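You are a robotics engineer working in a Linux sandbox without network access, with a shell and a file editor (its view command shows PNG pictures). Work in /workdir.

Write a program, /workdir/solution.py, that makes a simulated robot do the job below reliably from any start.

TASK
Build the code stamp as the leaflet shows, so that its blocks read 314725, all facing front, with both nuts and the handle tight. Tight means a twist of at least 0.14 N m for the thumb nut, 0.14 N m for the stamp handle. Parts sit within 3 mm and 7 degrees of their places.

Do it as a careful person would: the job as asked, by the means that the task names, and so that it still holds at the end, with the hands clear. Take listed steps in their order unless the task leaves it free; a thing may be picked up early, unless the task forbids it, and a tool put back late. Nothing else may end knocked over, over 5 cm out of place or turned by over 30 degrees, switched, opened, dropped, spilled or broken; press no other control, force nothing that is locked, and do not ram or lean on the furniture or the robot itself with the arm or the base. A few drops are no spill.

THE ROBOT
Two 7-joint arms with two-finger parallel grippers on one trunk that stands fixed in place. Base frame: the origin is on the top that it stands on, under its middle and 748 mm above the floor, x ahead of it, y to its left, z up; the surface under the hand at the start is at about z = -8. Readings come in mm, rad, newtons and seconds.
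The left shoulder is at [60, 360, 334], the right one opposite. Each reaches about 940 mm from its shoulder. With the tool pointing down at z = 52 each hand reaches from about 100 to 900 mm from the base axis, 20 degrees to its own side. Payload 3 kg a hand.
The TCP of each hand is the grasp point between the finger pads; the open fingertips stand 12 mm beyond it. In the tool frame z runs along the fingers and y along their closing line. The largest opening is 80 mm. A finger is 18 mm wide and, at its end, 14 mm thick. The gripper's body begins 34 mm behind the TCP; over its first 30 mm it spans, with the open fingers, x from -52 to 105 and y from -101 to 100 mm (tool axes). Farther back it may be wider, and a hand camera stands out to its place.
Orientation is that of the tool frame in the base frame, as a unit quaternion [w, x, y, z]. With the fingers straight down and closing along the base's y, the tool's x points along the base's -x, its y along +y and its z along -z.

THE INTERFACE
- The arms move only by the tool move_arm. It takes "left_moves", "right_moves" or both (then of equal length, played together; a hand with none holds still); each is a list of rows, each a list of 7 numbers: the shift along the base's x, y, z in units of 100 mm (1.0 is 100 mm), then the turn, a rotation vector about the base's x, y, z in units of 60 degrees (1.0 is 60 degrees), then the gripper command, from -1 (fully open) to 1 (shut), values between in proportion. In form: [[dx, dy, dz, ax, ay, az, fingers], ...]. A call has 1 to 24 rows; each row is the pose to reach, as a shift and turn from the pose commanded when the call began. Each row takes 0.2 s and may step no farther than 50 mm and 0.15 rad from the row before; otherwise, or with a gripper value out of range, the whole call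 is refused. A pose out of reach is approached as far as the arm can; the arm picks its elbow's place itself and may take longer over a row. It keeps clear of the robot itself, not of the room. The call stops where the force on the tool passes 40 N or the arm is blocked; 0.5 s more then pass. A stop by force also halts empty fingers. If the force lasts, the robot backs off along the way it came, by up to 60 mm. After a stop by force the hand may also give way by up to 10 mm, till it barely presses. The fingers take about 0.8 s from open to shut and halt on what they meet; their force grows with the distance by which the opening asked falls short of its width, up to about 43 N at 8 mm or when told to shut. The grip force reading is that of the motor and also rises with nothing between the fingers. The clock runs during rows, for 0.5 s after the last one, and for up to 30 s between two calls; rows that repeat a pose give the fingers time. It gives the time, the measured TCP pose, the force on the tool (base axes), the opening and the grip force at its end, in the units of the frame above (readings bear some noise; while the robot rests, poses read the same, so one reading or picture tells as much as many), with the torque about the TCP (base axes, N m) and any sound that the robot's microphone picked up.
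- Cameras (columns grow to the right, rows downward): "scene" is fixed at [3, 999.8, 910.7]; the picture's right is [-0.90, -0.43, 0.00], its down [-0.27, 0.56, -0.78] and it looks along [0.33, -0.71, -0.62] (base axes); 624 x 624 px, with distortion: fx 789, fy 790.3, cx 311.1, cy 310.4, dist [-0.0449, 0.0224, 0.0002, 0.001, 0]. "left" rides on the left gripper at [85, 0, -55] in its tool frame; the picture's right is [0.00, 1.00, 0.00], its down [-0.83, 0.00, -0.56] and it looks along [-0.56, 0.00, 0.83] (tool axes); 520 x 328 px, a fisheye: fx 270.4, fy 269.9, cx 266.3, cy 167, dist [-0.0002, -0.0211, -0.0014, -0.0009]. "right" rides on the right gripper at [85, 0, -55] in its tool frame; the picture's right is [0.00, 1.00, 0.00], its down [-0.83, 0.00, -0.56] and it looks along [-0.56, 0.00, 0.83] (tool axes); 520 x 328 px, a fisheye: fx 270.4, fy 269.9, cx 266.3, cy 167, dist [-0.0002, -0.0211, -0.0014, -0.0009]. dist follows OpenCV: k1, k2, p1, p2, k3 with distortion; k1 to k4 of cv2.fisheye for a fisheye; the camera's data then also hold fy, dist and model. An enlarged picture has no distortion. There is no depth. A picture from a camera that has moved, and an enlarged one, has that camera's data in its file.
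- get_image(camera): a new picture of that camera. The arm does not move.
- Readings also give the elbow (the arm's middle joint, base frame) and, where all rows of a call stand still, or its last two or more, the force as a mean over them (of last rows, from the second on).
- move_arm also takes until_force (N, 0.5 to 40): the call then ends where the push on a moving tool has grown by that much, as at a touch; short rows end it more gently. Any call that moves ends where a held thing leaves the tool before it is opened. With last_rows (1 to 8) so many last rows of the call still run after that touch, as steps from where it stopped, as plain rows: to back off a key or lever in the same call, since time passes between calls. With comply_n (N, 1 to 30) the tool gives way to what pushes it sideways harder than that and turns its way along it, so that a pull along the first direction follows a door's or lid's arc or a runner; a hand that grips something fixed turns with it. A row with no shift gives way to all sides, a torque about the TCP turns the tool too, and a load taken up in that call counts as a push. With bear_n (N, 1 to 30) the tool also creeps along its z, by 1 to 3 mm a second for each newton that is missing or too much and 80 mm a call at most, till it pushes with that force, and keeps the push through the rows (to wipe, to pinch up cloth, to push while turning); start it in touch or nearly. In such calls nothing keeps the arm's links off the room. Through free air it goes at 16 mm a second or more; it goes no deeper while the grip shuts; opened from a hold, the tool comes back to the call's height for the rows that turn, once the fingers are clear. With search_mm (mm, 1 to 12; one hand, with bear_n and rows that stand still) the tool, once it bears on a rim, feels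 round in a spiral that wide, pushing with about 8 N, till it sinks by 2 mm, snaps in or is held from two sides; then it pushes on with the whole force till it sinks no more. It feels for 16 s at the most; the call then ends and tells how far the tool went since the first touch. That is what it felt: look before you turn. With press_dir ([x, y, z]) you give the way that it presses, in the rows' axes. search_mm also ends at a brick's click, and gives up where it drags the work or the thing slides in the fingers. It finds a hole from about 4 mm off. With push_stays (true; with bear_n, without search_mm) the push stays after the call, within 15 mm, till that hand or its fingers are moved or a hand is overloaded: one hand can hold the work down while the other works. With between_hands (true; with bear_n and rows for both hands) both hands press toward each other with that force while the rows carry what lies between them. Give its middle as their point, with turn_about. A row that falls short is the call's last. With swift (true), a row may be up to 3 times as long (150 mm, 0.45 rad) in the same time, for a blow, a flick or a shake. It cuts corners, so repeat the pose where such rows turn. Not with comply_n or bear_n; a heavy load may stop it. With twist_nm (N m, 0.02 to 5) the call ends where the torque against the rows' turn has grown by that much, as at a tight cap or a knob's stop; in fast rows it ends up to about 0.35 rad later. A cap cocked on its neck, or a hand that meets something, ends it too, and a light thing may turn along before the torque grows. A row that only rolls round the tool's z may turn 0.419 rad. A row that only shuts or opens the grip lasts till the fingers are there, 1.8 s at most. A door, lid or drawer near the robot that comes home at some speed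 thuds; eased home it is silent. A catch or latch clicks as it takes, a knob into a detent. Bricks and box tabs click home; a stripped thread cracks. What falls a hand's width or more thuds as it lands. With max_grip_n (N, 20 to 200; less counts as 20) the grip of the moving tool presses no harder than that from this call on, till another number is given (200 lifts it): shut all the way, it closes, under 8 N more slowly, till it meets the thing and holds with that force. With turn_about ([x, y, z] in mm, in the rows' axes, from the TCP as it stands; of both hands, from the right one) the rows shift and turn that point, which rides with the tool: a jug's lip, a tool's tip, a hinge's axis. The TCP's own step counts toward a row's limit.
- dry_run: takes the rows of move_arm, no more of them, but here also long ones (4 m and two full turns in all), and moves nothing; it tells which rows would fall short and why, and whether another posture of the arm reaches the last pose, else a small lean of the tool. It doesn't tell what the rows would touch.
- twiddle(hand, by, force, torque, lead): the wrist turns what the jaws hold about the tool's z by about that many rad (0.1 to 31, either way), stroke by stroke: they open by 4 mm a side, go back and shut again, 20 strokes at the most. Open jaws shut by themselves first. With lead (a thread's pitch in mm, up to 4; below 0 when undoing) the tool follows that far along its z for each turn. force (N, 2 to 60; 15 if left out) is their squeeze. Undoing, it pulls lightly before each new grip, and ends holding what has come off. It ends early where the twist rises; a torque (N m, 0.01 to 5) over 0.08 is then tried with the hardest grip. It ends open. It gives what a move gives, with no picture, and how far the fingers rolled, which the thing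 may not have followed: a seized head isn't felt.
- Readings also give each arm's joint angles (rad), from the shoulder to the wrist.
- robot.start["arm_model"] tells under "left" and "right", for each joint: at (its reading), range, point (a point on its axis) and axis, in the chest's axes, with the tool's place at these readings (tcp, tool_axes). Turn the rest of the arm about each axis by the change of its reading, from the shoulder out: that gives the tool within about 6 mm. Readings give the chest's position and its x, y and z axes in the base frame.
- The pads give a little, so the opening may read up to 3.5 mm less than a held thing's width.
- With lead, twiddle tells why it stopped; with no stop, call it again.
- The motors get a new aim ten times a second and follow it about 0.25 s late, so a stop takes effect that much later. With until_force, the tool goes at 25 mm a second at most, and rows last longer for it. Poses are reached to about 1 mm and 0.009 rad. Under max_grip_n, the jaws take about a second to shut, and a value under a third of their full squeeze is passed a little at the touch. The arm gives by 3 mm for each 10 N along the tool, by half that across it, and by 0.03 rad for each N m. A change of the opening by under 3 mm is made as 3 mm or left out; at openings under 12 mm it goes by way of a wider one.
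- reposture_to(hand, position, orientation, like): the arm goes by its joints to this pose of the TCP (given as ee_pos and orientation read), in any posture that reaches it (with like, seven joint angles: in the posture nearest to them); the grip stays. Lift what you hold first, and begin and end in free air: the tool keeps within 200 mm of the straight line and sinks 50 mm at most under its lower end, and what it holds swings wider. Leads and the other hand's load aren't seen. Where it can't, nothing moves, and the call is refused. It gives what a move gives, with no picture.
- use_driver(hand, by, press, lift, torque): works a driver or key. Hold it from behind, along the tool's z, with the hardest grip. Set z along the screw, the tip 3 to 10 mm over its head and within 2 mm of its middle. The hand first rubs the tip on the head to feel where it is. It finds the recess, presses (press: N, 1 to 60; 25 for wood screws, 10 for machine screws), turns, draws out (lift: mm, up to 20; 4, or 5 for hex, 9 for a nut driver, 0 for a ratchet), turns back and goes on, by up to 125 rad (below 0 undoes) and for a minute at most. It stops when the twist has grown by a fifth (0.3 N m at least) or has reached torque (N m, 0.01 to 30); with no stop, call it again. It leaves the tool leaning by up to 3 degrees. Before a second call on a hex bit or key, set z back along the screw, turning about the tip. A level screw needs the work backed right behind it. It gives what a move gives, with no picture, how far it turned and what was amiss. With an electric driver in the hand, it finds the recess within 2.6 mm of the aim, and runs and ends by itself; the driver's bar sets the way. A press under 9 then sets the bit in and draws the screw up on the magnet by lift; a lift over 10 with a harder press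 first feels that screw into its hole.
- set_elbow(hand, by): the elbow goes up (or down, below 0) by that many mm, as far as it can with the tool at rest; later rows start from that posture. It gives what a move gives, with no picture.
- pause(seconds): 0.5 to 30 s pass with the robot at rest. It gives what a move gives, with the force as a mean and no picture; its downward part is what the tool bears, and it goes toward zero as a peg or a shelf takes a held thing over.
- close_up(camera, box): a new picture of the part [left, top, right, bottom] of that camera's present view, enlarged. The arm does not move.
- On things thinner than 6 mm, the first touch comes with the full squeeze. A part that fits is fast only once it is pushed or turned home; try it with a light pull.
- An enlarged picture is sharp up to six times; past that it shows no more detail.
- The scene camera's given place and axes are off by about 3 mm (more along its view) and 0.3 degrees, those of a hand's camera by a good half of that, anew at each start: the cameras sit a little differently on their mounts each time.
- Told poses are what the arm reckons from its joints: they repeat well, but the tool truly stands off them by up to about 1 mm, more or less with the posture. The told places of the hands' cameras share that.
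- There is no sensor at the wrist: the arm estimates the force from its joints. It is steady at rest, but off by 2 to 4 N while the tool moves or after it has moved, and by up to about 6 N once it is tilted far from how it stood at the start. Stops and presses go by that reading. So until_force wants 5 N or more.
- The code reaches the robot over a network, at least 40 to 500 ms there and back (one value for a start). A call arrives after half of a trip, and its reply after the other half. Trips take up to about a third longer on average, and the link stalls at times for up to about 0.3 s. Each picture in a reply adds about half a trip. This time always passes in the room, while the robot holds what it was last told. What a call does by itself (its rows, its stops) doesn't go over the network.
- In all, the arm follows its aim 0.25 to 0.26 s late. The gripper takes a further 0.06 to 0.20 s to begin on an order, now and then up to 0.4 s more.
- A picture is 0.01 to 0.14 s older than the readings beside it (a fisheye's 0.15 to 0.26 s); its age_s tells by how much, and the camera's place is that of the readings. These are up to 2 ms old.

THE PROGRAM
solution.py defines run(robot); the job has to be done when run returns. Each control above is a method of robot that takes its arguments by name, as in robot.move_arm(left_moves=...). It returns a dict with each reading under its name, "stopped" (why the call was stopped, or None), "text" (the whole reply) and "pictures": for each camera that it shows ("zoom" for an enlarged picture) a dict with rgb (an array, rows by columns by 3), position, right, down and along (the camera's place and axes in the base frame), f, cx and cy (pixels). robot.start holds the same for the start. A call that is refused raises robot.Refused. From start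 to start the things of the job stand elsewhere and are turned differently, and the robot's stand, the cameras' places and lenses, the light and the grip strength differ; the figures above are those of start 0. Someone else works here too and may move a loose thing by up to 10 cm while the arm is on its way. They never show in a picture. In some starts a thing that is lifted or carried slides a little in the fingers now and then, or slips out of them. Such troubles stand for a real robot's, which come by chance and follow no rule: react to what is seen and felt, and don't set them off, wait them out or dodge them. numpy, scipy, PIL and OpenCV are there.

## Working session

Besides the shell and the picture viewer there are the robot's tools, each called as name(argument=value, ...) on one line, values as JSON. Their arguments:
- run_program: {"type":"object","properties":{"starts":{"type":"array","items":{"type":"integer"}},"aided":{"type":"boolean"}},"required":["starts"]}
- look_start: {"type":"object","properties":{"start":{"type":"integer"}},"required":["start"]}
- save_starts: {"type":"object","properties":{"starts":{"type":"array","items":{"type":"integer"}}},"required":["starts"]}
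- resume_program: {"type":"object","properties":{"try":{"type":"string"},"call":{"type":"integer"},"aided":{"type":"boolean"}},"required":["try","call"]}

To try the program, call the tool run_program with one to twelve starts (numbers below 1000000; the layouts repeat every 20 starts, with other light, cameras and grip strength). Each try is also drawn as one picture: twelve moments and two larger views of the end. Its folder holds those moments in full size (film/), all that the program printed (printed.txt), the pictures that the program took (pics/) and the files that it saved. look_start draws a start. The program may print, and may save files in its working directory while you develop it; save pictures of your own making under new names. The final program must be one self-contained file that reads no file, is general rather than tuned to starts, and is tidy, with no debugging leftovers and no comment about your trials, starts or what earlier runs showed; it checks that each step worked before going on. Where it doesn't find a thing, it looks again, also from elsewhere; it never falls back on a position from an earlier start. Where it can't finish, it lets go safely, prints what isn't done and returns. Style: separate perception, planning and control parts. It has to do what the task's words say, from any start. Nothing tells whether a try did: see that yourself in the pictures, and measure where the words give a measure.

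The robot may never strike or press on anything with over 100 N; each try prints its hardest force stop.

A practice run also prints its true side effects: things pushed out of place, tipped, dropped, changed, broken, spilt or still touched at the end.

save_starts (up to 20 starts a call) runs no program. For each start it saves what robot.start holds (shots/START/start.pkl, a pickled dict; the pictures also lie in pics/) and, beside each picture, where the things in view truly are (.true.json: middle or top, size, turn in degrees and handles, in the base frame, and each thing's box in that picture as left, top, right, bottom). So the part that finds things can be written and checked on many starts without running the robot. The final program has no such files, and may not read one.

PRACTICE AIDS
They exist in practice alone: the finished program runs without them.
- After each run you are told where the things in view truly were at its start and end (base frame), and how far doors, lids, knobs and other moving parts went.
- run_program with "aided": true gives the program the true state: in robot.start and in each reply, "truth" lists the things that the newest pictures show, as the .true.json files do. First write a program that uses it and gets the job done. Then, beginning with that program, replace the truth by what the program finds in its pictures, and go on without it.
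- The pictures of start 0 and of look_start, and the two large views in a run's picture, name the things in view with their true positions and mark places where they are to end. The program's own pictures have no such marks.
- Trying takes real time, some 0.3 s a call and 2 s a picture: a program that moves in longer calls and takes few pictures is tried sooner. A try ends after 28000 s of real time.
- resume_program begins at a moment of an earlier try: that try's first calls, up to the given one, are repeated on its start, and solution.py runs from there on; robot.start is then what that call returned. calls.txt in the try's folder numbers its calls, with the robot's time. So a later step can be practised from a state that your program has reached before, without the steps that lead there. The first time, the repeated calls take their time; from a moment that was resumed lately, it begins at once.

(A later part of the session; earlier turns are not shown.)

View /tmp/a.png

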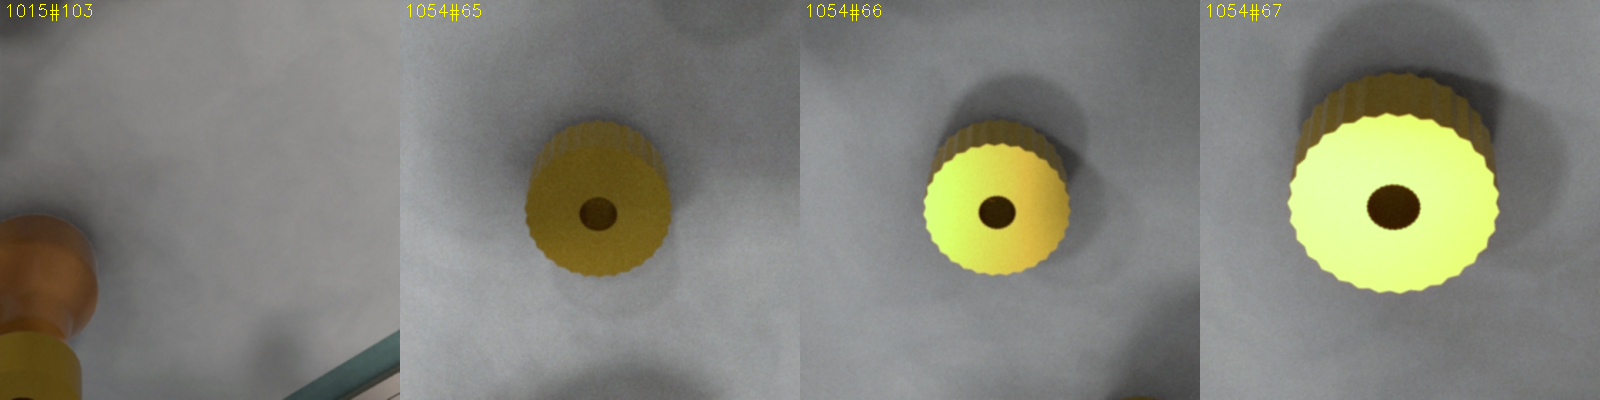

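```bash
cd /workdir && wc -l src/* && cat src/00_header.py src/10_geometry.py src/20_models.py
```

```text
    21 src/00_header.py
   262 src/10_geometry.py
   147 src/20_models.py
   676 src/30_perception.py
   363 src/40_planning.py
   167 src/50_control.py
   577 src/60_job.py
  2213 total
"""Builds the code stamp: six number blocks, the back plate, two thumb nuts and the handle.

The hand cameras are calibrated on the stamp frame. Every part is then found by its colour,
measured by fitting its model to edges, picked, measured again in the fingers, put in place
and checked. A part that has fallen over is stood up first.

Sections: geometry, models, perception, planning, control, the job. Lengths are in mm.
"""

from dataclasses import dataclass, replace
from functools import cache, cached_property, lru_cache
from itertools import islice, pairwise, product

import cv2
import numpy as np
from scipy.fft import dctn, idctn
from scipy.spatial.transform import Rotation

CODE = "314725"


# ----------------------------------------------------------------------------
# Geometry
# ----------------------------------------------------------------------------

UP = np.array([0.0, 0.0, 1.0])


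def unit(v):
    v = np.asarray(v, float)
    return v / np.maximum(np.linalg.norm(v, axis=-1, keepdims=True), 1e-12)


def turn(axis, degrees):
    """Rotation matrix about 'x', 'y' or 'z'."""
    k, R = "xyz".index(axis), np.eye(3)
    cos, sin = np.cos(np.radians(degrees)), np.sin(np.radians(degrees))
    R[k - 2, k - 2], R[k - 2, k - 1], R[k - 1, k - 2], R[k - 1, k - 1] = cos, -sin, sin, cos
    return R


def from_rotvec(w):
    return Rotation.from_rotvec(w).as_matrix()


def to_rotvec(R):
    return Rotation.from_matrix(R).as_rotvec()


def angle_between(a, b):
    return np.degrees(np.arccos(np.clip(unit(a) @ unit(b), -1, 1)))


def swing(a, b):
    """The smallest rotation that takes direction a to direction b."""
    axis = np.cross(a, b)
    if np.linalg.norm(axis) < 1e-9:
        axis = np.cross(a, [0.3, 0.8, 0.52])
    return from_rotvec(unit(axis) * np.radians(angle_between(a, b)))


def heading(v):
    return np.degrees(np.arctan2(v[1], v[0]))


def wrap(degrees):
    return (degrees + 180.0) % 360.0 - 180.0


class Pose:
    """A rigid transform: rotation R and position p (mm)."""

    def __init__(self, R=None, p=(0, 0, 0)):
        self.R = np.eye(3) if R is None else np.array(R, float)
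        self.p = np.array(p, float)

    def __matmul__(self, other):
        return Pose(self.R @ other.R, self.R @ other.p + self.p)

    def __call__(self, points):
        return np.asarray(points, float) @ self.R.T + self.p

    def inverse(self):
        return Pose(self.R.T, -self.R.T @ self.p)

    def local(self, points):
        return (np.asarray(points, float) - self.p) @ self.R

    def shifted(self, by):
        return Pose(self.R, self.p + by)

    def raised(self, height):
        return self.shifted(UP * height)

    def at_height(self, z):
        return Pose(self.R, [self.p[0], self.p[1], z])

    def nudged(self, step):
        """Shifted by step[:3] and turned about its own origin by step[3:]."""
        return Pose(from_rotvec(step[3:]) @ self.R, self.p + step[:3])

    def step_to(self, other):
        return np.r_[other.p - self.p, to_rotvec(other.R @ self.R.T)]

    def gap_to(self, other):
        """Distance (mm) and angle (degrees) to another pose."""
        step = self.step_to(other)
        return np.linalg.norm(step[:3]), np.degrees(np.linalg.norm(step[3:]))

    @property
    def yaw(self):
        return heading(self.R[:, 0])

    @property
    def tilt(self):
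        return angle_between(self.R[:, 2], UP)


# Kinds of edges: against the background, within the part, and round a hole.
OUTLINE, CREASE, HOLE = 0, 1, 2


class Box:
    """A box with rounded edges, given by two opposite corners."""

    def __init__(self, low, high, bevel=0.0, spacing=1.5, counts=None):
        self.low, self.high, self.bevel = np.array(low, float), np.array(high, float), bevel
        self.middle, self.half = (self.low + self.high) / 2, (self.high - self.low) / 2
        self.spacing, self.counts = spacing, counts

    @cached_property
    def ridges(self):
        """Points on the edges of the unrounded core, with their faces' normals."""
        middle, half, rows = self.middle, self.half, []
        for k, s, t in product(range(3), (-1, 1), (-1, 1)):
            along, first, second = np.eye(3)[k], s * np.eye(3)[k - 1], t * np.eye(3)[k - 2]
            count = self.counts[k] if self.counts else max(2, int(2 * half[k] / self.spacing))
            for x in np.linspace(-1, 1, count) * (half[k] - min(1.5, half[k] / 2)):
                point = middle + (half - self.bevel) * (first + second) + x * along
                rows.append([point, along, first, second])
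        return np.array(rows).transpose(1, 0, 2)

    def edges(self, eye):
        points, along, first, second = self.ridges
        sight = eye - points
        faces = ((sight * first).sum(1) > self.bevel) * 1 + ((sight * second).sum(1) > self.bevel)
        normals = unit(np.cross(along, sight))
        normals *= np.sign((normals * (first + second)).sum(1) + 1e-9)[:, None]
        outward = np.where((faces == 1)[:, None], normals, unit(first + second))
        kinds = np.where(faces == 1, OUTLINE, CREASE)
        return points + self.bevel * outward, normals, kinds, faces > 0

    def distance(self, points):
        beyond = np.abs(points - self.middle) - self.half + self.bevel
        return (np.linalg.norm(np.maximum(beyond, 0), axis=-1)
                + np.minimum(beyond.max(-1), 0) - self.bevel)

    @cached_property
    def hulls(self):
        return [np.array(list(product(*zip(self.low, self.high))))]

    def surface(self, spacing):
        """Points all over the faces."""
        lines = [np.linspace(a, b, int(np.ceil((b - a) / spacing)) + 1) for a, b in zip(self.low, self.high)]
        points = np.stack(np.meshgrid(*lines), -1).reshape(-1, 3)
        return points[((points == self.low) | (points == self.high)).any(1)]


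class Lathe:
    """A turned solid about a line parallel to z; profile rows are (radius, z), rising."""

    def __init__(self, profile, centre=(0, 0), spacing=1.5):
        self.profile = np.array(profile, float)
        self.centre = np.array([*centre, 0.0])
        self.spacing = spacing

    @cached_property
    def skin(self):
        """Points along the closed profile, and outward normals there."""
        line = np.vstack([[0, self.profile[0, 1]], self.profile, [0, self.profile[-1, 1]]])
        points, normals = [], []
        for a, b in pairwise(line):
            length = np.linalg.norm(b - a)
            if length > 1e-6:
                for t in np.linspace(0, 1, max(2, int(length / self.spacing) + 1)):
                    points.append(a + t * (b - a))
                    normals.append([(b - a)[1] / length, (a - b)[0] / length])
        return np.array(points), np.array(normals)

    def edges(self, eye):
        points, normals = self.skin
        count = max(16, int(2 * np.pi * points[:, 0].max() / self.spacing))
        around = np.linspace(0, 2 * np.pi, count + 1)
        radial = np.stack([np.cos(around), np.sin(around), 0 * around], -1)[:, None]
        grid = self.centre + radial * points[:, :1] + UP * points[:, 1:]
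        facing = radial * normals[:, :1] + UP * normals[:, 1:]
        seen = ((eye - grid) * facing).sum(-1)
        found, outward = [], []
        for a, b in ((np.s_[:-1], np.s_[1:]), (np.s_[:-1, :-1], np.s_[:-1, 1:])):
            flips = seen[a] * seen[b] < 0
            t = (seen[a][flips] / (seen[a][flips] - seen[b][flips]))[:, None]
            found.append(grid[a][flips] * (1 - t) + grid[b][flips] * t)
            outward.append(unit(facing[a][flips] * (1 - t) + facing[b][flips] * t))
        found, outward = np.vstack(found), np.vstack(outward)
        return found, outward, np.full(len(found), OUTLINE), np.ones(len(found), bool)

    def distance(self, points):
        """Distance to the surface, near enough for hiding and clearance tests."""
        radii, heights = self.profile.T
        z = points[..., 2]
        radius = np.linalg.norm((points - self.centre)[..., :2], axis=-1)
        side = radius - np.interp(z, heights, radii)
        ends = np.maximum(heights[0] - z, z - heights[-1])
        return (np.hypot(np.maximum(side, 0), np.maximum(ends, 0))
                + np.minimum(np.maximum(side, ends), 0))

    @cached_property
    def hulls(self):
        around = np.linspace(0, 2 * np.pi, 20, endpoint=False)
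        ring = np.stack([np.cos(around), np.sin(around), 0 * around], -1)
        rings = [self.centre + ring * r + UP * z for r, z in self.profile]
        return [np.vstack(pair) for pair in pairwise(rings)]


class Rim:
    """A line drawn on a face that looks along +z (or -z), such as the lip of a hole."""

    def __init__(self, points, tangents, centre, kind, facing=1):
        self.points, self.tangents = np.array(points, float), np.array(tangents, float)
        self.centre, self.kind, self.facing = np.array(centre, float), kind, facing

    @classmethod
    def circle(cls, centre, radius, count, kind=HOLE, facing=1):
        around = np.linspace(0, 2 * np.pi, count, endpoint=False)
        radial = np.stack([np.cos(around), np.sin(around), 0 * around], -1)
        return cls(centre + radius * radial, np.cross(UP, radial), centre, kind, facing)

    @classmethod
    def rectangle(cls, centre, width, depth, count=6):
        points, tangents = [], []
        half = np.array([width, depth, 0]) / 2
        for k, side, t in product((0, 1), (-1, 1), np.linspace(-0.75, 0.75, count)):
            points.append(centre + half * (side * np.eye(3)[k] + t * np.eye(3)[1 - k]))
            tangents.append(np.eye(3)[1 - k])
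        return cls(points, tangents, centre, HOLE)

    def edges(self, eye):
        sight = unit(eye - self.points)
        normals = unit(np.cross(self.tangents, sight))
        normals *= np.sign((normals * (self.points - self.centre)).sum(1))[:, None]
        return self.points, normals, np.full(len(sight), self.kind), sight[:, 2] * self.facing > 0.2


class Shape:
    """The solids of a part and the rims on them, in the part's own frame."""

    MARCH = np.r_[1.0:10:1.0, 10:40:2.0, 40:100:4.0]

    def __init__(self, solids, rims=(), unseen=()):
        self.drawn = list(solids) + list(rims)
        self.solids = list(solids) + list(unseen)
        self.hulls = [hull for solid in self.solids for hull in solid.hulls]
        self.corners = np.vstack(self.hulls)
        self.middle = (self.corners.min(0) + self.corners.max(0)) / 2
        self.radius = np.linalg.norm(self.corners - self.middle, axis=1).max()

    def distance(self, points):
        return np.min([solid.distance(points) for solid in self.solids], axis=0)

    def blocks(self, points, directions):
        """Whether rays from the points run into the shape."""
        steps = points[:, None] + directions[:, None] * self.MARCH[:, None]
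        return self.distance(steps).min(1) < -0.15

    def edges(self, eye):
        """Edge points seen from the eye, their outward normals across the sight, and kinds."""
        points, normals, kinds, shown = map(np.concatenate, zip(*(d.edges(eye) for d in self.drawn)))
        points, normals, kinds = points[shown], normals[shown], kinds[shown]
        sight = unit(eye - points)
        backed = (kinds == OUTLINE) & self.blocks(points + 0.4 * normals, -sight)
        kinds = np.where(backed, CREASE, kinds)
        shown = ~self.blocks(points, sight)
        return points[shown], normals[shown], kinds[shown]


# ----------------------------------------------------------------------------
# Models of the kit and of the gripper
# ----------------------------------------------------------------------------

# The frame's origin is the middle of its top face: x runs along the row, -y is the front.
BOARD_Z, TABLE_Z = -19.0, -31.0
POCKETS_X = (np.arange(6) - 2.5) * 20.0
POSTS_X = (-74.0, 74.0)
POST_TOP, PLATE_TOP, STUD_HEIGHT = 33.0, 23.0, 10.0
CLEAR_Z = 62.0

FRAME = Shape(
    [Box([-86, -18, -14], [86, 18, 0], 0.3, counts=(44, 10, 3))]
    + [Lathe([(2.8, 0), (2.8, 21), (3, 21.2), (3, 32.2), (2.2, POST_TOP)], (x, 0), 2.5) for x in POSTS_X],
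    [Rim.rectangle(np.array([x, 0, 0]), 15.0, 18.9) for x in POCKETS_X],
    unseen=[Box([min(68 * s, 95 * s), -27, BOARD_Z], [max(68 * s, 95 * s), 27, -4]) for s in (-1, 1)])

BLOCK = Shape(
    [Box([-8.5, -12, 0.9], [8.5, 12, 16], 0.6), Box([-7.1, -9.1, -13], [7.1, 9.1, 3], 0.5)],
    unseen=[Box([-5.5, -7.5, -16], [5.5, 7.5, -13])])

# The print on the blocks' tops, one character to the mm, with the bar at the front.
DIGITS = dict(zip("3147250", np.float32([[[mark == "#" for mark in word] for word in line.split()] for line in """\
............  ............  ............  ............  ............  ............  ............
...#####....  ......###...  ....#####...  ..########..  ....#####...  ..########..  ....####....
..#######...  .....####...  ....#####...  ..########..  ...#######..  ..########..  ...######...
..########..  ...######...  ...######...  ..########..  ..########..  ..########..  ..########..
.####.####..  ...######...  ...######...  ......####..  ..####.####.  ..####......  ..########..
.####..###..  ...#.####...  ...######...  ......####..  ..###..####.  ..###.......  ..###..###..
......####..  .....####...  ...##.###...  ......###...  ..###..####.  ..#######...  ..###..###..
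.....#####..  .....####...  ..###.###...  .....####...  ..###..####.  ..########..  ..###..###..
.....####...  .....####...  ..###.###...  .....####...  .......###..  ..########..  ..###..###..
.....#####..  .....####...  ..###.###...  ....####....  ......####..  ..###..####.  ..###..###..
......####..  .....####...  ..##..###...  ....####....  .....####...  .......####.  ..###..###..
.......###..  .....####...  .###..###...  ....####....  ....####....  .......####.  ..###..###..
.####..###..  .....####...  .#########..  ...####.....  ....####....  ..###..####.  ..###..###..
.####..###..  .....####...  .#########..  ...####.....  ...####.....  ..###..####.  ..###..###..
.####.####..  .....####...  .#########..  ...####.....  ...###......  ..###..###..  ..########..
..########..  .....####...  ......####..  ...####.....  ..#########.  ..########..  ..########..
..#######...  .....####...  ......###...  ...####.....  ..#########.  ..########..  ...######...
...#####....  .....####...  ......###...  ...####.....  ..#########.  ...######...  ....####....
............  ............  ............  ............  ............  ............  ............
.##########.  .##########.  .##########.  .##########.  .##########.  .##########.  .##########.
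.##########.  .##########.  .##########.  .##########.  .##########.  .##########.  .##########.
............  ............  ............  ............  ............  ............  ............
""".splitlines()]).swapaxes(0, 1)))

PLATE = Shape(
    [Box([-86, -14, -8], [86, 14, 0], 0.4, counts=(44, 10, 3)),
     Lathe([(4, 0), (4, STUD_HEIGHT - 0.8), (3.2, STUD_HEIGHT)], spacing=2.0)],
    [Rim.circle(np.array([x, 0, 0]), 3.9, 14, CREASE) for x in POSTS_X])

NUT = Shape(
    [Lathe([(7.5, -7.5), (7.5, -3.5), (12.9, -3.49), (12.9, 7.5)], spacing=1.0)],
    [Rim.circle(7.5 * UP, 3.3, 32), Rim.circle(-7.5 * UP, 4.2, 32, CREASE, -1)])

HANDLE = Shape(
    [Lathe([(13, 0), (13, 12.9), (12.3, 12.91), (9.3, 24.3), (10.6, 33.4), (17.9, 46), (17.9, 60.8),
            (16.6, 64), (9.7, 70), (1, 71.5)])],
    [Rim.circle(np.array([0, 0, 12.9]), 13, 54, CREASE)])

# The ends of the posts and of the stud that stand out of the plate, by their x in the frame.
THREADS = {x: Shape([Lathe([(radius, PLATE_TOP - 4), (radius, POST_TOP - 0.9), (radius - 0.8, POST_TOP)], (x, 0), 0.6)],
                    unseen=[Box([x - 12, -14, PLATE_TOP - 8], [x + 12, 14, PLATE_TOP + 1])])
           for x, radius in ((POSTS_X[0], 3), (POSTS_X[1], 3), (0, 4))}

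# The kit's board with its ribs, rests and peg; the leaflet and the wall behind it, the basket on its left.
BOARD = Box([-390, -120, TABLE_Z], [390, 180, BOARD_Z])
BENCH = Shape(
    [BOARD]
    + [Box([x - 11, y - 14, BOARD_Z], [x + 11, y + 14, BOARD_Z + 6])
       for x in (-150, -200, -250, -300) for y in (-50, 20)]
    + [Box([x - 5, 29, BOARD_Z], [x + 5, 71, BOARD_Z + 10]) for x in (180, 280)]
    + [Box([291, -46, BOARD_Z], [299, -38, BOARD_Z + 9])]
    + [Box([-280, 195 + 14 * k, TABLE_Z], [280, 700, 10 + 40 * k]) for k in range(7)]
    + [Box([-700, 400, TABLE_Z], [700, 700, 900]), Box([-700, -70, TABLE_Z], [-405, 700, 36]),
       Box([-700, -50, TABLE_Z], [-437, 700, 60]), Box([-700, -50, TABLE_Z], [-455, 700, 90])])


@dataclass(eq=False)
class Kind:
    """What parts of one kind have in common; all in the part's own frame."""

    shape: Shape
    rests: list     # directions that can point up when it lies on the board, upright first
    topples: list   # for each of these, the tilt from which it still settles there
    sides: list     # ways to close the fingers on it: (angle about z, width)
    holds: list     # (height of the spot between the pads, how far that lies beyond the TCP)
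    entry: float    # how far above its place it meets the pocket, post or stud
    pitch: float = 0.0

    @cached_property
    def faces(self):
        """The rests together with their opposites on a part's sides, each with its topple."""
        return [(unit(up) * [sign, sign, 1], topple) for up, topple in zip(self.rests, self.topples)
                for sign in (1, -1) if sign > 0 or any(up[:2])]


ALL_ROUND = list(range(0, 360, 15))
BLOCKS = Kind(BLOCK, [UP, [1, 0, 0], [0, 1, 0], -UP], [4, 24, 20, 0],
              [(90, 24), (270, 24), (0, 17), (180, 17)], [(8.5, 6), (9, 9), (12, 9)], entry=17)
PLATES = Kind(PLATE, [UP], [28], [(90, 28), (270, 28)], [(-4, 6), (-4, 10)], entry=18)
NUTS = Kind(NUT, [UP, [0, 1, 0], -UP], [26, 10, 0],
            [(angle, 26) for angle in ALL_ROUND], [(2, 4.5), (2, 8), (-1, 8)], entry=10, pitch=1.0)
HANDLES = Kind(HANDLE, [UP, [0, 0.994, 0.108]], [0, 16],
               [(angle, 36) for angle in ALL_ROUND], [(53.5, 3), (53.5, 7)], entry=10, pitch=1.25)

# The turns about z that leave a part as it was.
SPINS = {BLOCKS: [0], PLATES: [0, 180], NUTS: ALL_ROUND[::2], HANDLES: ALL_ROUND[::2]}


# The tool frame with the fingers straight down and the camera towards the robot.
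DOWN = np.diag([-1.0, 1.0, -1.0])
FINGER_TIP = 12.0


def mirrored(low, high):
    """The box between two corners and its mirror image in y."""
    return [Box(low, high), Box([low[0], -high[1], low[2]], [high[0], -low[1], high[2]])]


def pads(gap):
    return mirrored([-9, gap / 2, -6], [9, gap / 2 + 9.5, FINGER_TIP])


def fingers(gap):
    return (mirrored([-9, gap / 2, -6], [9, gap / 2 + 14, FINGER_TIP])
            + mirrored([-10, gap / 2 + 6, -16], [10, gap / 2 + 20, -6])
            + mirrored([-11, gap / 2 + 10, -34], [11, gap / 2 + 26, -16]))


HAND_BODY = [Box([-20, -102, -60], [20, 102, -34]), Box([-29, -102, -103], [29, 102, -60]),
             Box([-52, -22, -85], [-28, 22, -42]), Box([72, -15, -78], [107, 15, -40]),
             Box([-46, -92, -150], [46, 92, -103]), Box([-60, -60, -260], [60, 60, -150])]
HAND_POINTS = np.vstack([box.surface(9.0) for box in HAND_BODY])


@cache
def finger_points(gap):
    return np.vstack([box.surface(4.0) for box in fingers(gap)])


UPPER_ARM, FOREARM, WRIST = 327.0, 393.0, 207.0
LOWER_BALL = np.array([turn("z", yaw) @ turn("y", tilt) @ -UP
                       for tilt in range(0, 91, 18) for yaw in np.linspace(0, 360, 1 + tilt // 5)])
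```

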